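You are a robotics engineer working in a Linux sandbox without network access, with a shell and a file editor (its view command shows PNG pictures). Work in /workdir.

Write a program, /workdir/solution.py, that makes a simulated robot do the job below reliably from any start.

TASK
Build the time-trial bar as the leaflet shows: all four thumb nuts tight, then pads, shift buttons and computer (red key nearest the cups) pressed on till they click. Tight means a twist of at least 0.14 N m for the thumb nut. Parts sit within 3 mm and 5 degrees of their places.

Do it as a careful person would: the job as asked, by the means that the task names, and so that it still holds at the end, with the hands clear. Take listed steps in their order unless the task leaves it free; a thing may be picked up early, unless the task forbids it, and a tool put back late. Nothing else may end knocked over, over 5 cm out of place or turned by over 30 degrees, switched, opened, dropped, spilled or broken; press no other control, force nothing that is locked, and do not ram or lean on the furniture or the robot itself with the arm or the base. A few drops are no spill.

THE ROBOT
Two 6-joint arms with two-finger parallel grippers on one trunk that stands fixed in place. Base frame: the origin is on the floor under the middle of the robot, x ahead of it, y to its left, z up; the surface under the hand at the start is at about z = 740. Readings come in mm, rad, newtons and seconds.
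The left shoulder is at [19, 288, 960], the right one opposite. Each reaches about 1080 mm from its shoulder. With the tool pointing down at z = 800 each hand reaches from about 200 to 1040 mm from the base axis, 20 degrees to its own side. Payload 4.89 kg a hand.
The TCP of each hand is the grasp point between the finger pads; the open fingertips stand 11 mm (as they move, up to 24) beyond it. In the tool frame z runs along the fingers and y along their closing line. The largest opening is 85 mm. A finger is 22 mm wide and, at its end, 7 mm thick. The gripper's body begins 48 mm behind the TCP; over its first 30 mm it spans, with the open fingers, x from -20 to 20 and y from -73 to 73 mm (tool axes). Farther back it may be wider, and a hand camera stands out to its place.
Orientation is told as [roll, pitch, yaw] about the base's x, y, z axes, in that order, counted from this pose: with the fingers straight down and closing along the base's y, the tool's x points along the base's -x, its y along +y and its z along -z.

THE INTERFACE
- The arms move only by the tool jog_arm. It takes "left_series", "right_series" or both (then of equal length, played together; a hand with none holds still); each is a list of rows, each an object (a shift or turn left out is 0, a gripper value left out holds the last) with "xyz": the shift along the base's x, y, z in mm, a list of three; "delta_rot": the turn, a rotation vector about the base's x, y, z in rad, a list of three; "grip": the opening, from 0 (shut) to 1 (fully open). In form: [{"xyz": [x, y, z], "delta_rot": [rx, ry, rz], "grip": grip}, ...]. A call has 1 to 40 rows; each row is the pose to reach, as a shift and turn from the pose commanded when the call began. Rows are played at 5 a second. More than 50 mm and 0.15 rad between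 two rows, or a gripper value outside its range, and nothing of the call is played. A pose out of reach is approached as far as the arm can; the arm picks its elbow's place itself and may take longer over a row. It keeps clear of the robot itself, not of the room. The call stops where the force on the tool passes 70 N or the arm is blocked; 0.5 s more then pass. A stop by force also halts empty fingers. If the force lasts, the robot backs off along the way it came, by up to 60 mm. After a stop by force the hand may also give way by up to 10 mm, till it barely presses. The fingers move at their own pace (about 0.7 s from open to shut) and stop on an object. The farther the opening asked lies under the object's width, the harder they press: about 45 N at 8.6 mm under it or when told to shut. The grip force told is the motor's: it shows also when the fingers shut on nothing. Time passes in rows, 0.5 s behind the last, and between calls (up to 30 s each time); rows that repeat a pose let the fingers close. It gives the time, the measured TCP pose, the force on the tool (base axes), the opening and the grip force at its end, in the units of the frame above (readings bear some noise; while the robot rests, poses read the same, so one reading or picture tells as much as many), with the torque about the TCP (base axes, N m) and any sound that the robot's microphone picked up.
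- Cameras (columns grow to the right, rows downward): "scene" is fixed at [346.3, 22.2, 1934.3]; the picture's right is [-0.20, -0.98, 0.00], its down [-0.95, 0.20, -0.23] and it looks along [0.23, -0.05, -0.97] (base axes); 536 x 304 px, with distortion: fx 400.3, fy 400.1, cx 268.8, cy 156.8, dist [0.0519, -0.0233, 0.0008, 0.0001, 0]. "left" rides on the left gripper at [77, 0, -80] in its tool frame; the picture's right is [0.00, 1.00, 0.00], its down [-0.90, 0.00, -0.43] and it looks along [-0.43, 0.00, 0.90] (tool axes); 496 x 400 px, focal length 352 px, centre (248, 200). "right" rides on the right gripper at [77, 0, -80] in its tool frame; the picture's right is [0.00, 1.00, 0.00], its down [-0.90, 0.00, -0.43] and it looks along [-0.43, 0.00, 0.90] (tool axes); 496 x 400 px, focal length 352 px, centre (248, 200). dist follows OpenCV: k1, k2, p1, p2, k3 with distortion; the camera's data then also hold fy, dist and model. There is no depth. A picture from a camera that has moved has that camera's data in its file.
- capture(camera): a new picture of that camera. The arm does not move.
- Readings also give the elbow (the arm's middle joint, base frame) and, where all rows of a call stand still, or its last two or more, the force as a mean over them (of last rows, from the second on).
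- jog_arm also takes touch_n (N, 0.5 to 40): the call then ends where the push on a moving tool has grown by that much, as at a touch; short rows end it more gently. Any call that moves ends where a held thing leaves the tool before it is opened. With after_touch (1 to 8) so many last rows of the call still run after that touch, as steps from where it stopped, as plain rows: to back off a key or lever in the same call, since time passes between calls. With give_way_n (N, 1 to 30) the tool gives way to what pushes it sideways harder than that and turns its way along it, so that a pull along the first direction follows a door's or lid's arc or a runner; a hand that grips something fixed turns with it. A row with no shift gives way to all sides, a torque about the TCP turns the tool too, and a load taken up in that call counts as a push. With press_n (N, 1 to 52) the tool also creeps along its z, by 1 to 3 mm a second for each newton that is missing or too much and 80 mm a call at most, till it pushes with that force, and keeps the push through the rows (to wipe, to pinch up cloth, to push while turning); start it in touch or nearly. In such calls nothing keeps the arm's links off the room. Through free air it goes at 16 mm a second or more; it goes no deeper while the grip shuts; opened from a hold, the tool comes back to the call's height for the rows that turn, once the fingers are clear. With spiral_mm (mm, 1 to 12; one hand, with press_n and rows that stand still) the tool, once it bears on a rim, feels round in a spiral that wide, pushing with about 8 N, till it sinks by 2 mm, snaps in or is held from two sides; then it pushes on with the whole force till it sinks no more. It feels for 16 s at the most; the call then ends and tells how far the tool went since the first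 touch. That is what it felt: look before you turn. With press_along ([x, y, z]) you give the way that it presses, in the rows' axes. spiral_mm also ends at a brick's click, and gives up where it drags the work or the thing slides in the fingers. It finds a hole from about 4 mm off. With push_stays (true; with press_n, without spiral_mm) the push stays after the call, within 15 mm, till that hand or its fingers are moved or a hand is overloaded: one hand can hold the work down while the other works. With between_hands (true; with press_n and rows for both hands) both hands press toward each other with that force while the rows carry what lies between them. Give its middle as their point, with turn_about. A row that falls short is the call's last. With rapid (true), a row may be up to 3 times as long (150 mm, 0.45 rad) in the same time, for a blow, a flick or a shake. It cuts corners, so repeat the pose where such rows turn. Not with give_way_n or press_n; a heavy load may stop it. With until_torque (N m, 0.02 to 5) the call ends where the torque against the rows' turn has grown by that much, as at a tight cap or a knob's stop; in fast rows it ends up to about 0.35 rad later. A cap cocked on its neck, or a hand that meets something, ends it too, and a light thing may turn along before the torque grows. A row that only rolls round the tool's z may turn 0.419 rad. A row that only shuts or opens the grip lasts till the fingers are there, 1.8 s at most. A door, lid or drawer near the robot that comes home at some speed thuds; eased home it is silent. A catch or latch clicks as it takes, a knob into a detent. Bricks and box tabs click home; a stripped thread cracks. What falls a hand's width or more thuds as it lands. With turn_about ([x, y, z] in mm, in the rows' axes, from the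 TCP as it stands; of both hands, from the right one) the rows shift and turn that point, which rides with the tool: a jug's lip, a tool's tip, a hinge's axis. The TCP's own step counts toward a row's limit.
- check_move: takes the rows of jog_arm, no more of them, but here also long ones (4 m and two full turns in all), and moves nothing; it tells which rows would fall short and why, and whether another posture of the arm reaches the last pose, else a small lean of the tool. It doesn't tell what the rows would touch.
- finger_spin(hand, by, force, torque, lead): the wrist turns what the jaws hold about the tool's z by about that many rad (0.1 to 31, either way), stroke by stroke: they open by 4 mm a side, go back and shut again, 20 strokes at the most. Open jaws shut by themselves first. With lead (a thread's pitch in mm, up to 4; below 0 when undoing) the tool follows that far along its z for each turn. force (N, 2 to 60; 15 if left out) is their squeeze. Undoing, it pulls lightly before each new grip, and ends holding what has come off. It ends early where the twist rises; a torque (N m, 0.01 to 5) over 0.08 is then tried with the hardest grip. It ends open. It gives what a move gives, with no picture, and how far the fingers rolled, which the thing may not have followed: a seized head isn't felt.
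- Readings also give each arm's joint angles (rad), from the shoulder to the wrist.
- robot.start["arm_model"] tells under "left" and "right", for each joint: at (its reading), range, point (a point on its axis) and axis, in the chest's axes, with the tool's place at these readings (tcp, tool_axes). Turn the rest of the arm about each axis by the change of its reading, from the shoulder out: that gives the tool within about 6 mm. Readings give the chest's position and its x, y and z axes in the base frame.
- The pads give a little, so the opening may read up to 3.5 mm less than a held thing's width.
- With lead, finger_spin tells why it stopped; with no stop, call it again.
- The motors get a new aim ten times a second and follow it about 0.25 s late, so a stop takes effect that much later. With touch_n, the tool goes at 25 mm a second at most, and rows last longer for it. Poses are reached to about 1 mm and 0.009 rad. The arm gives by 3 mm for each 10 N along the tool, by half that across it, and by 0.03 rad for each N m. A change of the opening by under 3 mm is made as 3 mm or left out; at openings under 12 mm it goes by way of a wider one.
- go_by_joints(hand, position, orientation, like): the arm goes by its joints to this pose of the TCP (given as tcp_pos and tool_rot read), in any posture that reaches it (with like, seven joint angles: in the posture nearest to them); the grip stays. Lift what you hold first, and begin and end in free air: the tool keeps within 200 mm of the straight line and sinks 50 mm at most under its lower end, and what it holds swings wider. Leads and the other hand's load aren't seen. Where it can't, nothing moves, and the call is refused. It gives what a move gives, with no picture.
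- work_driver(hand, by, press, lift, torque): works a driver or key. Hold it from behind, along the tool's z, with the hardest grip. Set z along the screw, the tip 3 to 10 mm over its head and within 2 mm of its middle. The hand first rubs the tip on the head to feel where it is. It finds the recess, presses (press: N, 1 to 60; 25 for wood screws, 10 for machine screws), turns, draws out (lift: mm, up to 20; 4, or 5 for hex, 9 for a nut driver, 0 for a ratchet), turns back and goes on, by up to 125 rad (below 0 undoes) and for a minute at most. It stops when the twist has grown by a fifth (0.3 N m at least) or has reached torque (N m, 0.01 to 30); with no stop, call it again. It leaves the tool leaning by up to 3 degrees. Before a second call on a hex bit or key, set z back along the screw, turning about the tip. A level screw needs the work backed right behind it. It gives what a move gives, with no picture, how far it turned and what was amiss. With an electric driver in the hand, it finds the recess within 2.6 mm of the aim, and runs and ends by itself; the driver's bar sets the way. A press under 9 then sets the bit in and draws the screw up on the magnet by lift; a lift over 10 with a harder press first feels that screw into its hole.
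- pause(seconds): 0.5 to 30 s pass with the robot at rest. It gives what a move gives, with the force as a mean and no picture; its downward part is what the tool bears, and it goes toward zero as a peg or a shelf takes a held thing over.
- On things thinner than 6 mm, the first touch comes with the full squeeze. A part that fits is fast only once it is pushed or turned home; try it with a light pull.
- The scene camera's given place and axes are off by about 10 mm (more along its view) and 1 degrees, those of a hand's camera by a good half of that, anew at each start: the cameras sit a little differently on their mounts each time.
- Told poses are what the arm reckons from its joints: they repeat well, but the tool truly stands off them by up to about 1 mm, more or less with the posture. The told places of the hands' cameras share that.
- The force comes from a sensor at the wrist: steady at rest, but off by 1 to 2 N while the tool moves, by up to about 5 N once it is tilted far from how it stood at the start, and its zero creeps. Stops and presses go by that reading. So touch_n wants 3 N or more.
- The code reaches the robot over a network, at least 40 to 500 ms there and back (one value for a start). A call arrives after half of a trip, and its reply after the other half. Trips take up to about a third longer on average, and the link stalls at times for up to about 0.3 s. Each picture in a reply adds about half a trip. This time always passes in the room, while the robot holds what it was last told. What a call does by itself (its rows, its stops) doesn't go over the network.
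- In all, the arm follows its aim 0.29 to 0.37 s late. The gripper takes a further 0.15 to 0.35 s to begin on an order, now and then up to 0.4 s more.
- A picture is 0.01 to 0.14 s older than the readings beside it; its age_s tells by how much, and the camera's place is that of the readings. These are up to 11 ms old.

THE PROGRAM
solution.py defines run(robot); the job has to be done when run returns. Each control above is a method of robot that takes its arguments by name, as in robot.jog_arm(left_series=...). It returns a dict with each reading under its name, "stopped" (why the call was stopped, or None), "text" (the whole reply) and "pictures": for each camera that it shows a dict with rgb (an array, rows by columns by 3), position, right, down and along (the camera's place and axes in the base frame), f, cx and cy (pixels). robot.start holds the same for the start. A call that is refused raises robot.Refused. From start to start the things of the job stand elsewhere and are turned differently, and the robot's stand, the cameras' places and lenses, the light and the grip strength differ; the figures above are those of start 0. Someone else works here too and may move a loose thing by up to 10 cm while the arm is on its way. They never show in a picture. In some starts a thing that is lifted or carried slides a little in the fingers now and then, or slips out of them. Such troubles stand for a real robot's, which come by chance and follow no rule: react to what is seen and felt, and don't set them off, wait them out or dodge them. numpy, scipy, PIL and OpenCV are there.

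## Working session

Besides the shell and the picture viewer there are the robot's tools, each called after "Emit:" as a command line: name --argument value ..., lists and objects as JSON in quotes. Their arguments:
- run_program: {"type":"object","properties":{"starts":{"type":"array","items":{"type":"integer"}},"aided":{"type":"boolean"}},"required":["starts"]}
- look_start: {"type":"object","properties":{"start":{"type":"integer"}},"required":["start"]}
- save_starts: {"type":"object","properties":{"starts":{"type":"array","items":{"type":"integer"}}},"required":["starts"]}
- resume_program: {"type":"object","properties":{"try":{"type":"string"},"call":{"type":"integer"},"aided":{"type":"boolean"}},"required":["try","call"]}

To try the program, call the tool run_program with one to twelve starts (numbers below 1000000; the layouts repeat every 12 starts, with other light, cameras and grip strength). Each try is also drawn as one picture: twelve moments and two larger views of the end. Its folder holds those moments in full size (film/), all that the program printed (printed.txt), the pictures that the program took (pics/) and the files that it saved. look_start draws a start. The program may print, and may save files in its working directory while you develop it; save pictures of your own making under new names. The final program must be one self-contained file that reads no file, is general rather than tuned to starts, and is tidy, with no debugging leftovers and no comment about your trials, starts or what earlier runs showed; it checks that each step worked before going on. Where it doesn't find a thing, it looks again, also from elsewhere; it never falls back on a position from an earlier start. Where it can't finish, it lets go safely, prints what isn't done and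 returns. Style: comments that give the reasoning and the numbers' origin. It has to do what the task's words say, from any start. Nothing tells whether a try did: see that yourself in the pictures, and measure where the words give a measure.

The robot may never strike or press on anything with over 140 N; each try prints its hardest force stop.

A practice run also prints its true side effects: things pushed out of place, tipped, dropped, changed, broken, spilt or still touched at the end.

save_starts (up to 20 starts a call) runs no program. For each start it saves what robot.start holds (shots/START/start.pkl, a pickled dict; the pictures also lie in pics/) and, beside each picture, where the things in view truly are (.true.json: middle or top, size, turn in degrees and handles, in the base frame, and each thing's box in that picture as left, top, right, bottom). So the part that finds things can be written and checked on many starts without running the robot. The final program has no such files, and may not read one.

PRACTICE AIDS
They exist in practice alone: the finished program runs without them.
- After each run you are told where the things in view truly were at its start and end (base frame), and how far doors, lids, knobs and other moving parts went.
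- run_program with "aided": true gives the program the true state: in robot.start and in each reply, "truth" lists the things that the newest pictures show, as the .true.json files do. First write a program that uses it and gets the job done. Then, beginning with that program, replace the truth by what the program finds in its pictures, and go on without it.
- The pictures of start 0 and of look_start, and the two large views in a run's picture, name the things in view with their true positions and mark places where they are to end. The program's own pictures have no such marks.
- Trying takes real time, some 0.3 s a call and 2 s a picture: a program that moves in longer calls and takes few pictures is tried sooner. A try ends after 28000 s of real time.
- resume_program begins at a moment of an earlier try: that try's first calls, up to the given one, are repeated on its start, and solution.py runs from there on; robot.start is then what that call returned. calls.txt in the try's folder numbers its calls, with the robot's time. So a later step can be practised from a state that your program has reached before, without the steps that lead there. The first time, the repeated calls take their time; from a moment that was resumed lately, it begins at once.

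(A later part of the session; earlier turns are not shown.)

Emit:
run_program --starts '[134,135,136,137,138,139,140,141]'

```text
start 134: the program ran to its end; ended at 2091 s after 844 calls; force stops 0; side effects: none; picture: runs/052_start134/film.png
truly, at the start (base frame, mm): tall red riser middle [448.0, 157.0, 750.0], turned 12.0 degrees; tall red riser middle [444.0, -339.0, 750.0], turned -16.0 degrees; short silver riser middle [439.0, 488.0, 745.0], turned -131.0 degrees; short silver riser middle [659.0, -369.0, 745.0], turned 127.0 degrees; blue bridge middle [673.0, 21.0, 746.0], turned 4.0 degrees; bar extension middle [620.0, 354.0, 782.0], turned -92.0 degrees; bar extension middle [603.0, -132.0, 782.0], turned 109.0 degrees; white arm cup middle [340.0, 283.0, 750.0], turned -22.0 degrees; white arm cup middle [385.0, -175.0, 750.0], turned -36.0 degrees; thumb nut middle [477.0, 61.0, 746.0], turned -137.0 degrees; thumb nut middle [642.0, 146.0, 746.0], turned -175.0 degrees; grey arm pad middle [703.0, 459.0, 750.0], turned 155.0 degrees; orange shift button middle [536.0, 468.0, 752.0], turned -170.0 degrees; thumb nut middle [486.0, -45.0, 746.0], turned 114.0 degrees; thumb nut middle [486.0, -223.0, 746.0], turned -35.0 degrees; grey arm pad middle [652.0, -253.0, 750.0], turned -127.0 degrees
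truly, at the end (base frame, mm): blue bridge middle [583.0, 65.0, 856.0], turned -90.0 degrees; bar extension middle [613.0, 120.0, 900.0], turned -90.0 degrees; bar extension middle [613.0, 10.0, 900.0], turned -90.0 degrees; white arm cup middle [551.0, 120.0, 880.0], turned -90.0 degrees; white arm cup middle [550.0, 10.0, 880.0], turned -89.0 degrees; grey arm pad middle [551.0, 120.0, 884.0], turned 90.0 degrees; orange shift button middle [722.0, 119.0, 949.0], turned -174.0 degrees; grey arm pad middle [550.0, 10.0, 884.0], turned -90.0 degrees; orange shift button middle [722.0, 10.0, 949.0], turned 166.0 degrees; bike computer middle [642.0, 65.0, 867.0], turned -90.0 degrees
Trying again: the right arm was stopped: stopped in row 3 (right hand): the held thing left the tool; the commanded pose is now the measured one.
Trying again: the thumb nut has slid in the fingers.
The bar is built.

start 135: the program ran to its end; ended at 1982 s after 769 calls; force stops 0; side effects: none; picture: runs/052_start135/film.png
truly, at the start (base frame, mm): tall red riser middle [886.0, 309.0, 750.0], turned -126.0 degrees; tall red riser middle [395.0, -535.0, 750.0], turned 70.0 degrees; short silver riser middle [594.0, 431.0, 745.0], turned -147.0 degrees; short silver riser middle [759.0, -563.0, 745.0], turned -169.0 degrees; blue bridge middle [730.0, -92.0, 746.0], turned -89.0 degrees; bar extension middle [596.0, 79.0, 782.0], turned -95.0 degrees; bar extension middle [675.0, -283.0, 782.0], turned -132.0 degrees; white arm cup middle [359.0, 100.0, 750.0], turned -106.0 degrees; white arm cup middle [454.0, -265.0, 750.0], turned 1.0 degrees; thumb nut middle [516.0, 318.0, 746.0], turned 130.0 degrees; thumb nut middle [781.0, 138.0, 746.0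], turned -98.0 degrees; grey arm pad middle [573.0, 215.0, 750.0], turned 148.0 degrees; orange shift button middle [658.0, 15.0, 752.0], turned 24.0 degrees; thumb nut middle [503.0, -93.0, 746.0], turned 141.0 degrees; thumb nut middle [450.0, -378.0, 746.0], turned 109.0 degrees; grey arm pad middle [544.0, -485.0, 750.0], turned 112.0 degrees
truly, at the end (base frame, mm): tall red riser middle [600.0, -31.0, 830.0], turned -90.0 degrees; tall red riser middle [600.0, -141.0, 830.0], turned 90.0 degrees; short silver riser middle [600.0, -141.0, 845.0], turned 90.0 degrees; short silver riser middle [600.0, -30.0, 845.0], turned -90.0 degrees; blue bridge middle [633.0, -85.0, 856.0], turned -90.0 degrees; bar extension middle [664.0, -30.0, 900.0], turned -90.0 degrees; bar extension middle [663.0, -140.0, 900.0], turned -90.0 degrees; white arm cup middle [601.0, -31.0, 880.0], turned -90.0 degrees; white arm cup middle [600.0, -140.0, 880.0], turned -90.0 degrees; grey arm pad middle [601.0, -31.0, 884.0], turned 90.0 degrees; orange shift button middle [772.0, -31.0, 949.0], turned 24.0 degrees; grey arm pad middle [600.0, -140.0, 884.0], turned 90.0 degrees; orange shift button middle [772.0, -140.0, 949.0], turned 117.0 degrees; bike computer middle [692.0, -85.0, 867.0], turned -90.0 degrees
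Trying again: the fingers didn't shut on the red riser.
The bar is built.

start 136: the program ran to its end; ended at 1807 s after 718 calls; force stops 0; side effects: none; picture: runs/052_start136/film.png
truly, at the start (base frame, mm): tall red riser middle [970.0, 417.0, 750.0], turned 106.0 degrees; tall red riser middle [860.0, -272.0, 750.0], turned 76.0 degrees; short silver riser middle [728.0, 421.0, 745.0], turned 143.0 degrees; short silver riser middle [739.0, -340.0, 745.0], turned -21.0 degrees; blue bridge middle [810.0, 101.0, 746.0], turned -76.0 degrees; bar extension middle [538.0, 145.0, 782.0], turned 176.0 degrees; bar extension middle [476.0, -140.0, 782.0], turned -11.0 degrees; white arm cup middle [663.0, 272.0, 750.0], turned -138.0 degrees; white arm cup middle [626.0, -346.0, 750.0], turned -90.0 degrees; thumb nut middle [519.0, 309.0, 746.0], turned 141.0 degrees; thumb nut middle [864.0, 349.0, 746.0], turned -138.0 degrees; grey arm pad middle [833.0, 262.0, 750.0], turned 24.0 degrees; orange shift button middle [760.0, -21.0, 752.0], turned -75.0 degrees; thumb nut middle [886.0, -120.0, 746.0], turned -144.0 degrees; thumb nut middle [593.0, 25.0, 746.0], turned -126.0 degrees; grey arm pad middle [773.0, -107.0, 750.0], turned 168.0 degrees
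truly, at the end (base frame, mm): tall red riser middle [700.0, -40.0, 830.0], turned 90.0 degrees; short silver riser middle [700.0, -40.0, 845.0], turned -90.0 degrees; blue bridge middle [733.0, 15.0, 856.0], turned -90.0 degrees; bar extension middle [764.0, 70.0, 900.0], turned -90.0 degrees; bar extension middle [764.0, -40.0, 900.0], turned -90.0 degrees; white arm cup middle [701.0, 69.0, 880.0], turned -90.0 degrees; white arm cup middle [700.0, -40.0, 880.0], turned -90.0 degrees; grey arm pad middle [701.0, 69.0, 884.0], turned 90.0 degrees; orange shift button middle [872.0, 70.0, 949.0], turned -106.0 degrees; thumb nut middle [678.0, -40.0, 880.0], turned -175.0 degrees; thumb nut middle [722.0, -40.0, 880.0], turned -97.0 degrees; grey arm pad middle [700.0, -40.0, 884.0], turned -90.0 degrees; orange shift button middle [872.0, -40.0, 949.0], turned -80.0 degrees; bike computer middle [792.0, 15.0, 867.0], turned -90.0 degrees
The bar is built.

start 137: the program ran to its end; ended at 1855 s after 790 calls; force stops 0; side effects: none; picture: runs/052_start137/film.png
truly, at the start (base frame, mm): tall red riser middle [867.0, 447.0, 750.0], turned -139.0 degrees; tall red riser middle [536.0, -319.0, 750.0], turned -150.0 degrees; short silver riser middle [835.0, 93.0, 745.0], turned -12.0 degrees; short silver riser middle [1031.0, -415.0, 745.0], turned -21.0 degrees; blue bridge middle [880.0, -83.0, 746.0], turned 95.0 degrees; bar extension middle [650.0, 156.0, 782.0], turned 97.0 degrees; bar extension middle [819.0, -276.0, 782.0], turned -77.0 degrees; white arm cup middle [615.0, 287.0, 750.0], turned 69.0 degrees; white arm cup middle [582.0, -145.0, 750.0], turned 116.0 degrees; thumb nut middle [796.0, 318.0, 746.0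], turned -84.0 degrees; thumb nut middle [652.0, 63.0, 746.0], turned -91.0 degrees; grey arm pad middle [897.0, 239.0, 750.0], turned 161.0 degrees; orange shift button middle [1083.0, 238.0, 752.0], turned -133.0 degrees; thumb nut middle [679.0, -3.0, 746.0], turned 92.0 degrees; thumb nut middle [664.0, -336.0, 746.0], turned -5.0 degrees; grey arm pad middle [812.0, -419.0, 750.0], turned -67.0 degrees
truly, at the end (base frame, mm): tall red riser middle [750.0, -90.0, 830.0], turned 90.0 degrees; short silver riser middle [750.0, -90.0, 845.0], turned -90.0 degrees; blue bridge middle [783.0, -35.0, 856.0], turned -90.0 degrees; bar extension middle [814.0, 20.0, 900.0], turned -90.0 degrees; bar extension middle [814.0, -90.0, 900.0], turned -90.0 degrees; white arm cup middle [751.0, 20.0, 880.0], turned 90.0 degrees; white arm cup middle [751.0, -90.0, 880.0], turned 90.0 degrees; grey arm pad middle [751.0, 20.0, 884.0], turned 90.0 degrees; orange shift button middle [922.0, 20.0, 949.0], turned -134.0 degrees; grey arm pad middle [751.0, -90.0, 884.0], turned -90.0 degrees; orange shift button middle [922.0, -89.0, 949.0], turned 124.0 degrees; bike computer middle [842.0, -35.0, 867.0], turned -90.0 degrees
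The bar is built.

start 138: the program ran to its end; ended at 3785 s after 1447 calls; force stops 0; side effects: none; picture: runs/052_start138/film.png
truly, at the start (base frame, mm): tall red riser middle [683.0, 335.0, 750.0], turned 82.0 degrees; tall red riser middle [713.0, -506.0, 750.0], turned -178.0 degrees; short silver riser middle [507.0, 147.0, 745.0], turned 37.0 degrees; short silver riser middle [515.0, -335.0, 745.0], turned -107.0 degrees; blue bridge middle [836.0, -98.0, 746.0], turned -90.0 degrees; bar extension middle [724.0, 140.0, 782.0], turned -67.0 degrees; bar extension middle [718.0, -273.0, 782.0], turned -102.0 degrees; white arm cup middle [775.0, 436.0, 750.0], turned 41.0 degrees; white arm cup middle [688.0, -389.0, 750.0], turned -8.0 degrees; thumb nut middle [629.0, -14.0, 746.0], turned -74.0 degrees; thumb nut middle [508.0, -24.0, 746.0], turned -51.0 degrees; grey arm pad middle [959.0, 274.0, 750.0], turned 9.0 degrees; orange shift button middle [792.0, 45.0, 752.0], turned -175.0 degrees; thumb nut middle [632.0, -175.0, 746.0], turned -162.0 degrees; thumb nut middle [485.0, -422.0, 746.0], turned -43.0 degrees; grey arm pad middle [796.0, -498.0, 750.0], turned 166.0 degrees
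truly, at the end (base frame, mm): tall red riser middle [700.0, -140.0, 830.0], turned -90.0 degrees; tall red riser middle [700.0, -31.0, 830.0], turned -90.0 degrees; short silver riser middle [700.0, -30.0, 845.0], turned 90.0 degrees; short silver riser middle [700.0, -140.0, 845.0], turned -90.0 degrees; blue bridge middle [733.0, -85.0, 856.0], turned -90.0 degrees; bar extension middle [764.0, -30.0, 900.0], turned -90.0 degrees; bar extension middle [764.0, -140.0, 900.0], turned -90.0 degrees; white arm cup middle [700.0, -141.0, 880.0], turned -90.0 degrees; white arm cup middle [701.0, -31.0, 880.0], turned -90.0 degrees; grey arm pad middle [701.0, -31.0, 884.0], turned 90.0 degrees; grey arm pad middle [700.0, -141.0, 886.0], turned 86.0 degrees; orange shift button middle [881.0, -262.0, 752.0], turned -97.0 degrees; bike computer middle [873.0, -390.0, 749.0], turned -148.0 degrees
Trying again: the left arm was stopped: stopped in row 5 (left hand): the held thing left the tool; the commanded pose is now the measured one.
Trying again: the right arm was stopped: stopped in row 5 (right hand): the held thing left the tool; the commanded pose is now the measured one.
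Trying again: the right arm was stopped: stopped in row 1 (right hand): the held thing left the tool; the commanded pose is now the measured one.
Trying again: no pad is to be found.
Trying again: no pad is to be found.
Trying again: the fingers didn't shut on the pad.
Trying again: no pad is to be found.
Trying again: no pad is to be found.
Trying again: no pad is to be found.
Trying again: no pad is to be found.
Trying again: no pad is to be found.
Trying again: no pad is to be found.
Trying again: no pad is to be found.
Trying again: no pad is to be found.
Trying again: no pad is to be found.
Trying again: no pad is to be found.
Trying again: no pad is to be found.
Trying again: no pad is to be found.
Trying again: no pad is to be found.
Trying again: no pad is to be found.
Trying again: no pad is to be found.
Given up: the pad could not be mounted.
Not mounted: pad, shift button, shift button, computer.

start 139: the program ran to its end; ended at 2073 s after 806 calls; force stops 0; side effects: none; picture: runs/052_start139/film.png
truly, at the start (base frame, mm): tall red riser middle [486.0, 203.0, 750.0], turned -131.0 degrees; tall red riser middle [500.0, -195.0, 750.0], turned -51.0 degrees; short silver riser middle [853.0, 558.0, 745.0], turned -119.0 degrees; short silver riser middle [515.0, -322.0, 745.0], turned 12.0 degrees; blue bridge middle [783.0, 47.0, 746.0], turned -96.0 degrees; bar extension middle [764.0, 322.0, 782.0], turned -91.0 degrees; bar extension middle [722.0, -170.0, 782.0], turned -107.0 degrees; white arm cup middle [646.0, 525.0, 750.0], turned -19.0 degrees; white arm cup middle [455.0, -15.0, 750.0], turned 124.0 degrees; thumb nut middle [453.0, 355.0, 746.0], turned -28.0 degrees; thumb nut middle [635.0, 273.0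, 746.0], turned 38.0 degrees; grey arm pad middle [858.0, 464.0, 750.0], turned -69.0 degrees; orange shift button middle [705.0, 179.0, 752.0], turned 154.0 degrees; thumb nut middle [599.0, 166.0, 746.0], turned -57.0 degrees; thumb nut middle [853.0, -62.0, 746.0], turned -105.0 degrees; grey arm pad middle [764.0, -284.0, 750.0], turned -97.0 degrees
truly, at the end (base frame, mm): blue bridge middle [683.0, 65.0, 856.0], turned -90.0 degrees; bar extension middle [714.0, 119.0, 900.0], turned -90.0 degrees; bar extension middle [714.0, 10.0, 900.0], turned -90.0 degrees; white arm cup middle [650.0, 120.0, 880.0], turned -90.0 degrees; white arm cup middle [650.0, 10.0, 880.0], turned 90.0 degrees; grey arm pad middle [650.0, 120.0, 884.0], turned -90.0 degrees; orange shift button middle [822.0, 119.0, 949.0], turned 152.0 degrees; grey arm pad middle [650.0, 10.0, 884.0], turned -91.0 degrees; orange shift button middle [822.0, 10.0, 949.0], turned 87.0 degrees; bike computer middle [742.0, 65.0, 867.0], turned -90.0 degrees
The bar is built.

start 140: the program ran to its end; ended at 1927 s after 806 calls; force stops 0; side effects: none; picture: runs/052_start140/film.png
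truly, at the start (base frame, mm): tall red riser middle [727.0, 174.0, 750.0], turned -54.0 degrees; tall red riser middle [667.0, -230.0, 750.0], turned 167.0 degrees; short silver riser middle [619.0, 238.0, 745.0], turned -92.0 degrees; short silver riser middle [856.0, -476.0, 745.0], turned -106.0 degrees; blue bridge middle [732.0, -22.0, 746.0], turned -87.0 degrees; bar extension middle [583.0, 447.0, 782.0], turned -105.0 degrees; bar extension middle [675.0, -340.0, 782.0], turned -83.0 degrees; white arm cup middle [424.0, 180.0, 750.0], turned 5.0 degrees; white arm cup middle [394.0, -390.0, 750.0], turned 78.0 degrees; thumb nut middle [647.0, 146.0, 746.0], turned -169.0 degrees; thumb nut middle [508.0, -210.0, 746.0], turned 94.0 degrees; grey arm pad middle [805.0, 359.0, 750.0], turned 157.0 degrees; orange shift button middle [677.0, 308.0, 752.0], turned -49.0 degrees; thumb nut middle [560.0, 21.0, 746.0], turned -20.0 degrees; thumb nut middle [398.0, -280.0, 746.0], turned -25.0 degrees; grey arm pad middle [659.0, -424.0, 750.0], turned -92.0 degrees
truly, at the end (base frame, mm): tall red riser middle [600.0, -31.0, 830.0], turned -90.0 degrees; tall red riser middle [600.0, -140.0, 830.0], turned 90.0 degrees; short silver riser middle [600.0, -140.0, 845.0], turned -90.0 degrees; blue bridge middle [633.0, -86.0, 856.0], turned -90.0 degrees; bar extension middle [664.0, -140.0, 900.0], turned -90.0 degrees; bar extension middle [664.0, -31.0, 900.0], turned -90.0 degrees; white arm cup middle [600.0, -31.0, 880.0], turned 90.0 degrees; white arm cup middle [600.0, -140.0, 880.0], turned 90.0 degrees; grey arm pad middle [600.0, -31.0, 884.0], turned 89.0 degrees; orange shift button middle [772.0, -31.0, 949.0], turned -56.0 degrees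; grey arm pad middle [600.0, -140.0, 884.0], turned -90.0 degrees; orange shift button middle [772.0, -139.0, 949.0], turned 56.0 degrees; bike computer middle [692.0, -86.0, 867.0], turned -90.0 degrees
Trying again: the fingers didn't shut on the cup.
The bar is built.

start 141: the program ran to its end; ended at 1722 s after 741 calls; force stops 0; side effects: none; picture: runs/052_start141/film.png
truly, at the start (base frame, mm): tall red riser middle [514.0, 75.0, 750.0], turned -24.0 degrees; tall red riser middle [448.0, -175.0, 750.0], turned -127.0 degrees; short silver riser middle [768.0, 246.0, 745.0], turned -145.0 degrees; short silver riser middle [751.0, -470.0, 745.0], turned 88.0 degrees; blue bridge middle [744.0, -10.0, 746.0], turned -88.0 degrees; bar extension middle [505.0, 334.0, 782.0], turned 57.0 degrees; bar extension middle [750.0, -262.0, 782.0], turned -96.0 degrees; white arm cup middle [823.0, 362.0, 750.0], turned 159.0 degrees; white arm cup middle [537.0, -285.0, 750.0], turned -96.0 degrees; thumb nut middle [517.0, 151.0, 746.0], turned 8.0 degrees; thumb nut middle [536.0, -204.0, 746.0], turned 23.0 degrees; grey arm pad middle [657.0, 125.0, 750.0], turned -100.0 degrees; orange shift button middle [700.0, 320.0, 752.0], turned -66.0 degrees; thumb nut middle [444.0, -277.0, 746.0], turned 28.0 degrees; thumb nut middle [713.0, -128.0, 746.0], turned -8.0 degrees; grey arm pad middle [710.0, -356.0, 750.0], turned -70.0 degrees
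truly, at the end (base frame, mm): tall red riser middle [600.0, -40.0, 830.0], turned -90.0 degrees; blue bridge middle [633.0, 15.0, 856.0], turned -90.0 degrees; bar extension middle [663.0, 70.0, 900.0], turned -90.0 degrees; bar extension middle [664.0, -40.0, 900.0], turned -90.0 degrees; white arm cup middle [600.0, 70.0, 880.0], turned 90.0 degrees; white arm cup middle [601.0, -40.0, 880.0], turned -90.0 degrees; grey arm pad middle [600.0, 70.0, 884.0], turned -90.0 degrees; orange shift button middle [772.0, 70.0, 949.0], turned -64.0 degrees; grey arm pad middle [601.0, -40.0, 884.0], turned -90.0 degrees; orange shift button middle [772.0, -40.0, 949.0], turned -103.0 degrees; bike computer middle [692.0, 15.0, 867.0], turned -90.0 degrees
The bar is built.
```

```bash
cd /workdir && cat t94.py replay.py; python3 t94.py 052_start138 600 1450 | head -120 | awk '{printf "%s | ", $0} END{print ""}' | cut -c1-5000
```

```text
from sv import *
run=sys.argv[1] if (sys:=__import__('sys')) else 0
pm=picmap(run);t={int(l.split()[0]):float(l.split()[1]) for l in open(f'runs/{run}/calls.txt')}
a,z=int(sys.argv[2]),int(sys.argv[3]);out=[]
for c,p in pm.items():
    if a<=c<=z:
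        d=json.load(open(f'runs/{run}/pics/{p}.json'));P=np.array(d['position']);A=np.array(d['along']);hit=P+A*(745-P[2])/A[2]
        out.append(f"{c}({t[c]:.0f}s){p[-5:].strip('_')[0]} z{P[2]:.0f}@{hit[0]:.0f},{hit[1]:.0f}")
print(' | '.join(out))
from sv import *
import dev,sys
def survey_from(run):
    n=int(run.split('start')[1]);pm=picmap(run)
    class R: start=pickle.load(open(f'/workdir/shots/{n%12}/start.pkl','rb'))
    lens={}
    for h in ('left','right'):
        p=next(p for p in pm.values() if p.endswith(h));d=json.load(open(f'/workdir/runs/{run}/pics/{p}.json'));d['rgb']=cv2.imread(f'/workdir/runs/{run}/pics/{p}.png')[:,:,::-1].copy();lens[h]=d
    R.start['pictures']=lens
    b=Builder(R);b.park=lambda arm:None
    names=[p for c,p in pm.items() if c<110]
    def look_from(arm,tool):
        for p in names:
            if p.endswith(arm.name):
                v=runview(run,p,arm)
                if close(v.tool,tool,12,.06): names.remove(p);return [v]
        return []
    b.look_from=look_from;b.confirm=lambda p,v:True
    b.survey();del b.look_from,b.confirm,b.park
    return b
if __name__=='__main__':
    run=sys.argv[1];b=survey_from(run);pickle.dump(state(b),open(f'runs/{run}/cp0.pkl','wb'))
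611(1343s)l z918@556,-10 | 622(1359s)l z1014@774,-29 | 625(1362s)l z995@765,-29 | 633(1526s)l z1046@701,-92 | 641(1541s)r z845@653,-160 | 660(1573s)r z917@555,-160 | 671(1590s)r z1014@772,-139 | 673(1592s)r z996@762,-139 | 681(1768s)r z1048@790,-124 | 689(1782s)l z875@957,289 | 701(1810s)l z1025@757,-28 | 704(1813s)l z1000@760,-28 | 710(1820s)l z1001@762,-30 | 722(1839s)l z1047@782,-29 | 730(1853s)r z922@796,-490 | 741(1870s)r z1024@754,-139 | 743(1872s)r z1006@744,-140 | 747(1876s)r z1006@744,-141 | 755(1885s)r z1000@744,-139 | 758(1890s)r z999@669,-109 | 761(1892s)r z1001@668,-107 | 764(1902s)r z1096@700,-141 | 767(1934s)r z1000@783,-286 | 770(1943s)r z999@784,-309 | 776(1985s)l z1096@870,-46 | 779(1991s)l z1123@813,-51 | 782(2018s)l z1160@503,200 | 785(2022s)l z1161@431,381 | 788(2025s)l z1160@761,380 | 791(2029s)l z1160@762,149 | 794(2033s)l z1160@761,139 | 797(2036s)l z1160@625,77 | 800(2040s)l z1160@481,151 | 805(2046s)r z1160@499,-201 | 808(2050s)r z1160@428,-383 | 811(2053s)r z1160@760,-381 | 814(2057s)r z1160@762,-149 | 817(2061s)r z1160@759,-140 | 820(2065s)r z1161@628,-79 | 823(2068s)r z1159@478,-148 | 826(2072s)r z1161@860,-560 | 829(2076s)r z1160@600,-682 | 832(2080s)r z1160@541,-561 | 837(2086s)l z1160@863,312 | 840(2090s)l z1161@603,430 | 843(2094s)l z1160@541,310 | 848(2131s)r z884@666,-195 | 851(2136s)r z1015@698,-226 | 854(2142s)r z884@668,-195 | 859(2152s)l z884@670,26 | 862(2157s)l z1015@700,58 | 865(2161s)l z1016@731,26 | 869(2207s)l z1006@983,127 | 872(2216s)l z917@1008,138 | 877(2242s)l z1161@500,200 | 880(2246s)l z1160@431,379 | 883(2249s)l z1160@760,380 | 886(2253s)l z1161@764,149 | 889(2257s)l z1161@761,140 | 892(2260s)l z1160@627,78 | 895(2264s)l z1160@480,149 | 900(2270s)r z1160@499,-200 | 903(2274s)r z1161@430,-380 | 906(2278s)r z1160@759,-383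 | 909(2282s)r z1161@761,-150 | 912(2285s)r z1160@758,-139 | 915(2289s)r z1161@627,-78 | 918(2292s)r z1160@480,-151 | 921(2296s)r z1160@859,-560 | 924(2300s)r z1160@602,-680 | 927(2304s)r z1160@541,-560 | 932(2310s)l z1161@861,310 | 935(2314s)l z1160@602,432 | 938(2318s)l z1160@543,311 | 943(2355s)r z884@667,-196 | 946(2360s)r z1015@699,-226 | 949(2365s)r z884@668,-195 | 954(2375s)l z884@668,26 | 957(2380s)l z1016@700,59 | 960(2384s)l z1016@733,27 | 963(2420s)l z917@1001,112 | 967(2432s)l z1006@987,125 | 972(2457s)l z1160@501,201 | 975(2461s)l z1161@430,381 | 978(2464s)l z1160@761,382 | 981(2468s)l z1160@760,151 | 984(2472s)l z1161@760,140 | 987(2476s)l z1160@627,80 | 990(2479s)l z1160@481,149 | 995(2486s)r z1160@500,-201 | 998(2490s)r z1161@430,-379 | 1001(2493s)r z1160@760,-381 | 1004(2497s)r z1160@762,-149 | 1007(2501s)r z1160@761,-139 | 1010(2504s)r z1161@627,-81 | 1013(2508s)r z1160@478,-149 | 1016(2512s)r z1161@861,-559 | 1019(2516s)r z1160@597,-680 | 1022(2519s)r z1161@540,-560 | 1027(2526s)l z1160@861,310 | 1030(2530s)l z1161@603,432 | 1033(2534s)l z1160@540,310 | 1038(2571s)r z883@667,-195 | 1041(2576s)r z1015@699,-226 | 1044(2581s)r z884@668,-195 | 1049(2591s)l z884@670,26 | 1052(2596s)l z1016@700,58 | 1055(2600s)l z1015@732,27 | 1060(2641s)r z966@659,-223 | 1063(2646s)r z904@663,-203 | 1066(2672s)r z921@765,-66 | 1069(2677s)r z1073@634,-221 | 1074(2681s)r z1136@636,-220 | 1077(2685s)r z1136@661,-246 | 1080(2692s)r z1136@677,-203 | 1083(2694s)r z1136@677,-203 | 1086(2727s)r z1134@693,-113 | 1089(2732s)r z1136@688,-111 | 1092(2756s)r z1077@781,-159 | 1095(2760s)r z1094@700,-189 | 1108(2782s)r z1057@831,-165 | 1111(2787s)r z1026@700,-298 | 1114(2791s)r z1000@747,-136 | 1117(2796s)r z1000@668,-104 | 1120(2798s)r z1000@669,-104 | 1123(2803s)r z1001@746,-137 | 1129(2850s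)l z931@405,21 | 1132(2854s)l z929@425,-0 | 1137(2896s)r z884@670,-197 | 1140(2898s)r z884@670,-196 | 1143(2931s)r z991@677,-183 | 1146(2935s)r z1071@672,-232 | 1151(2939s)r z1136@672,-232 | 1154(2943s)r z1136@637,-231 | 1157(2947s)r z1136@636,-196 | 1160(2951s)r z1136@671,-197 | 1163(2983s)r z1117@697,-148 | 1166(2987s)r z1117@692,-149 | 1169(3016s)r z1005@713,214 | 1172(3021s)r z1129@747,-118 | 1175(3025s)r z1000@750,-67 | 1178(3032s)r z1096@750,-113 | 1181(3041s)r z1096@748,-111 | 1184(3045s)r z1000@751,-71 | 1187(3078s)r z1047@1005,37 | 1190(3082s)r z1047@1006,-234 | 1195(3116s)l z858@957,-322 | 1198(3123s)l z924@956,-47 | 1203(3129s)l z1001@949,-77 | 1206(3131s)l z1001@949,-77 | 1209(3133s)l z1001@949,-77 | 1212(3135s)l z1001@949,-77 | 1217(3174s)r z963@828,-357 | 1220(3178s)r z963@834,-362 | 1225(3217s)l z1053@806,11 | 1228(3221s)l z1053@769,-27 | 1231(3245s)l z1160@502,200 | 1234(3249s)l z1160@431,382 | 1237(3252s)l z1160@760,381 | 1240(3256s)l z1160@764,151 | 1243(3260s)l z1161@760,139 | 1246(3264s)l z1161@627,80 | 1249(3267s)l z1160@481,150 | 1254(3274s)r z1161@500,-202 | 1257(3277s)r z1161@429,-380 | 1260(3281s)r z1160@760,-382 | 1263(3285s)r z1160@762,-150 | 1266(3288s)r z1160@760,-140 | 1269(3292s)r z1160@626,-79 | 1272(3296s)r z1161@479,-150 | 1275(3299s)r z1160@861,-559 | 1278(3303s)r z1160@602,-680 | 1281(3307s)r z1160@541,-560 | 1286(3314s)l z1161@862,31
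```

```bash
cd /workdir && cmp solution.py final_051.py && echo same && wc -l solution.py && ls && cat src/h_look.py
```

```text
same
2561 solution.py
__pycache__
ba.py
cal005.npy
cal005b.npy
cal12.pkl
camp.py
dev.py
drops.py
dry.py
e1.py
e100.py
e101.py
e102.py
e103.py
e104.py
e105.py
e106.py
e107.py
e2.py
e3.py
e4.py
ed.py
exp.py
exp_camp.py
exp_cm.py
exp_drop.py
exp_inj.py
exp_t.py
exp_until.py
final.py
final_042.py
final_048.py
final_051.py
fitdev.py
lg.sh
lib0.py
make.py
mont.py
ms.py
o1.txt
o2.txt
pics
pics.py
rect.py
replay.py
resume.txt
runs
seg.sh
shots
solution.py
src
src_bak_020
src_bak_025
src_bak_030
src_bak_034
src_bak_036
src_bak_040
src_bak_042
src_bak_043
src_bak_051
start0
survey_test.py
sv.py
t1.py
t10.py
t100.py
t101.py
t102.py
t2.py
t20.py
t21.py
t22.py
t23.py
t24.py
t25.py
t26.py
t27.py
t28.py
t29.py
t3.py
t30.py
t31.py
t32.py
t33.py
t34.py
t35.py
t36.py
t37.py
t38.py
t39.py
t4.py
t40.py
t41.py
t42.py
t43.py
t44.py
t45.py
t46.py
t47.py
t5.py
t50.py
t51.py
t52.py
t53.py
t54.py
t55.py
t56.py
t57.py
t6.py
t60.py
t61.py
t62.py
t63.py
t64.py
t65.py
t7.py
t70.py
t71.py
t72.py
t73.py
t74.py
t75.py
t76.py
t77.py
t78.py
t79.py
t8.py
t80.py
t81.py
t82.py
t83.py
t84.py
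t9.py
t90.py
t91.py
t92.py
t93.py
t94.py
t95.py
t96.py
t97.py
t98.py
t99.py
until.txt
v
wrapper.py


# ---------------------------------------------------------------------------------------------
# Looking round
# ---------------------------------------------------------------------------------------------

SURVEY_Z = 1080.0       # over everything on the table, and low enough to make out a thumb nut
# x, y to the arm's own side, yaw towards that side in degrees. Till the walls are known, the
# forearm has to stay within the shoulder's width, which it does up to y = 280.
INNER_LOOKS = [(380, 200, 0), (430, 260, 90), (760, 260, 90), (640, 150, 0), (760, 260, -90), (740, 120, -160),
               (480, 270, -90)]
OUTER_LOOKS = [(740, 0), (600, 90), (420, 0)]
# Places in the stand's frame and yaws: turning the hand tells the camera's offset from the stand's.
STAND_LOOKS = [((-60, 0, 320), 0), ((50, 0, 220), 90), ((50, 0, 220), 0), ((50, 0, 220), -90)]
SURE = 0.4              # the merit above which a find needs no second look


def tool_down(at, yaw=0.0):
    return flat(*at, np.radians(yaw)) @ pose(turn=DOWN)


class Lookout:
    """Moves the arms about, one at a time, and keeps the scene up to date."""

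    def __init__(self, robot):
        self.arms = [Arm(robot, "left"), Arm(robot, "right")]
        self.scene = Scene(self.arms)
        self.busy = None        # the arm that is away from its resting place

    def go(self, arm, goal, load=None, room=2 * NEAR):
        """Takes the hand, open or as the load has it, to a pose with this much room. Returns False if it can't."""
        if self.busy not in (None, arm):
            self.park(self.busy)
        space, load = self.scene.space(arm), load or Load(FULL_GAP)
        if space.ease(goal, load) < room:
            return False
        # The fingers move at an end of the way that has room for it.
        if load.holds or abs(load.gap - arm.gap) < 1.5:
            when = "never"
        else:
            when = "first" if space.ease(arm.aim, load) > WIDE else "last"
        rows = next(filter(arm.reaches, space.routes(goal, Load(arm.gap) if when == "last" else load)), None)
        if rows is None:
            return False
        self.busy = arm
        if when == "first":
            arm.grip(load.gap)
        arm.travel(rows)
        if when == "last":
            arm.grip(load.gap)
        return True

    def park(self, arm):
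        for x, y in grid((300, 420), (450, 380, 280) if self.scene.walls else (280,)):
            if self.go(arm, tool_down((x, arm.side * y, 1200)), Load(arm.gap)):
                self.scene.parked[arm], self.busy = arm.body(), None
                return
        raise Trouble(f"the {arm.name} arm finds no way to its resting place")

    def arms_for(self, place):
        """Both arms, the one on that side of the stand first."""
        return self.arms[::1 if place[1] > self.arms[0].stand[1, 3] else -1]

    def look_from(self, arm, tool):
        """The view from this pose in a list, which is empty if the hand doesn't get there."""
        try:
            return [arm.look()] if self.go(arm, tool) else []
        except Trouble as trouble:
            print(f"Leaving out a view: {trouble}.")
            return []

    def inner_views(self, lower=0):
        return [view for arm in self.arms for x, y, yaw in INNER_LOOKS
                for view in self.look_from(arm, tool_down((x, arm.side * y, SURVEY_Z - lower), arm.side * yaw))]

    def outer_views(self):
        views = []
        for arm in self.arms[::-1]:
            # The forearm stands out by 200 mm. With no wall seen on its side, the hand goes no
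            # farther than the inner views have shown the table to be open.
            edge = (self.scene.high if arm.side > 0 else -self.scene.low)[1]
            for x, yaw in OUTER_LOOKS:
                views += self.look_from(arm, tool_down((x, arm.side * min(edge - 205, 560), SURVEY_Z), arm.side * yaw))
        return views

    def survey(self):
        scene = self.scene
        for arm in self.arms:
            self.park(arm)
        views = self.inner_views()
        stand = scene.find_stand(views)
        if stand is None:
            views += self.inner_views(lower=50)
            stand = scene.find_stand(views)
        if stand is None:
            raise Trouble("the stand is not to be seen")
        for arm in self.arms:
            arm.stand = stand
        for arm in self.arms[::-1]:
            for at, yaw in STAND_LOOKS:
                views += self.look_from(arm, tool_down(apply(stand, at), yaw))
            arm.stand, matches = fit(STAND, stand, [view for view in views if view.arm is arm],
                                     freedom=(30, 30, 1, 0.002, 0.002, 0.3),
                                     reaches=(20, 14, 10, 6, 4, 3, 2, 1.5, 1.5), calibrate=True)
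            note("stand", arm.name, arm.stand, arm.camera_error, support(matches))
            if support(matches) < 0.5:
                raise Trouble(f"the {arm.name} camera can't be matched to the stand")
        # The arms tell the same place up to 4 mm apart, which would blur what they see together.
        middle = np.mean([arm.stand for arm in self.arms], axis=0)
        for arm in self.arms:
            arm.realign((middle - arm.stand)[:3, 3] * [1, 1, 0])
        scene.find_leaflets(views)
        scene.find_edges(views)
        views += self.outer_views()
        scene.find_leaflets(views)
        note("room", scene.low - stand[:2, 3], scene.high - stand[:2, 3], len(scene.leaflets))
        # Parts that are found no longer confuse the search for those that they hide.
        scene.find_parts(views, SURE)
        for _ in range(3):
            doubtful = scene.find_parts(views, 0.15) if scene.missing() else {}
            scene.find_clutter(views)
            if all([self.confirm(part, views) for part in doubtful]):
                break

    def look_at(self, arms, shape, where, but, distance, unlike=(), first=None):
        """A new view of a shape, from where most of it shows and from another side than before."""
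        target = middle_of(shape, where)
        for arm in arms:
            others = self.scene.shapes(arm, but)

            def worth(tool):
                repeats = sum(gap_between(tool, view.tool)[1] < 1.2 for view in unlike)
                return (min(Sight(arm, tool, FULL_GAP).share(shape, where, others), 0.7) - 0.3 * repeats
                        + 0.25 * (tool is first) - 0.03 * gap_between(arm.aim if first is None else first, tool)[1])
            tools = [*viewpoints(target, distance), *viewpoints(target, distance + 70)]
            for tool in sorted(tools if first is None else [first] + tools, key=worth, reverse=True):
                if self.go(arm, tool):
                    return [arm.look()]
        return []

    def confirm(self, part, views):
        """Takes a close look at a doubtful find, and drops it if it is something else."""
        close, belief, middle, reach = [], 0, part.middle, part.kind.radius + 40
        for look in range(2):
            close += self.look_at(self.arms_for(middle), part.kind.shape, part.pose, part, 210, close)
            if close and not part.fell:
                belief, where = self.scene.match(part, close)
            elif close and look:
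                # It takes two sides to tell how a fallen part lies.
                belief, where = self.scene.find_fallen(part, close, middle[:2] - reach, middle[:2] + reach)
            # With every pose allowed, other things can be made to match by up to 0.7. Each vain search lowers the bar.
            if belief > (0.75 - 0.08 * part.searches if part.fell else 0.55):
                note("  confirm", part.kind.name, belief, where)
                keep(close[-1], [(part.kind.shape, where)], "confirm")
                part.pose = where
                break
        else:
            note("  confirm NOT", part.kind.name, belief, middle)
            self.scene.decoys.append((part.kind, middle))
            part.pose = None
        views.extend(close)
        return part.pose is not None

    def inspect(self, arm, part, first=None):
        """Looks at a part just before it is taken. Returns whether it still lies where it was known."""
        scene, kind, before, middle = self.scene, part.kind, part.pose, part.middle
        arms, views = self.arms[::arm.side], []
        for _ in range(2):
            views += self.look_at(arms, kind.shape, before, part, 220, views, None if views else first)
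            if not views:
                raise Trouble(f"there is no way to look at the {kind.name}")
            belief, where = scene.match(part, views)
            note("  inspect", kind.name, belief, inv(before) @ where)
            keep(views[-1], [(kind.shape, where)], "inspect")
            if belief < 0.85:
                # Someone may have moved it by up to 100 mm, and half its outline may still match.
                part.lose(middle)
                scene.find_parts(views, 0.2, middle[:2] - 130 - kind.radius, middle[:2] + 130 + kind.radius, part)
                rival = (0, None) if part.pose is None else scene.match(part, views)
                if rival[0] > max(belief + 0.08, 0.6):
                    belief, where = rival
                    note("  MOVED", kind.name, belief, inv(before) @ where)
            if belief > (0.7 if len(views) == 1 else 0.5):
                part.pose = where
                return norm(part.middle - middle) < 8 and abs(tilt_of(where) - tilt_of(before)) < 0.1
            part.pose = before
        part.lose(middle)
        return False

    def hunt(self, part):
        """Looks for a missing part: round where it was last, then all over the table."""
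        scene, views = self.scene, []

        def find(*corners):
            merits = scene.find_parts(views, 0.15, *corners) if views else {}
            if views and part.fell:
                belief, where = scene.find_fallen(part, views, *corners)
                note("  fallen", part.kind.name, belief, where)
                if belief > 0.4:
                    part.pose, merits[part] = where, 0
            for found, merit in merits.items():
                if (merit > SURE or self.confirm(found, views)) and not found.handled:
                    # Till now it may have been kept clear of as something unknown.
                    scene.clutter = [c for c in scene.clutter if not overlaps(found.kind.shape, found.pose, [c])]
            return part.pose is not None

        def look_round(place, distance, count):
            seen = []
            for _ in range(count):
                seen += self.look_at(self.arms_for(place), part.kind.shape, pose(place), None, distance, seen)
            views.extend(seen)

        if part.last is not None:
            # Aimed at half the bar's height, the views take in both its top and the table round it.
            look_round(part.last + (0, 0, STUD_TOP / 2), 320, 4)
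            for _ in range(2 if part.fell else 3):
                if find(part.last[:2] - 300, part.last[:2] + 300):
                    return
                if not part.fell:
                    # Whatever has moved it may have knocked it over.
                    part.fell, scene.decoys = True, []
        part.last = None
        views += self.inner_views() + self.outer_views()
        if find():
            return
        # What lies under the bar shows only from low down.
        stand = self.arms[0].stand
        for y in (-110, 110):
            look_round(apply(stand, (0, y, 0)), 240, 3)
        if not find(stand[:2, 3] - 300, stand[:2, 3] + 300):
            # The next search allows for its having been knocked over, or taken for something else.
            part.fell, part.searches, scene.decoys = True, part.searches + 1, []
```

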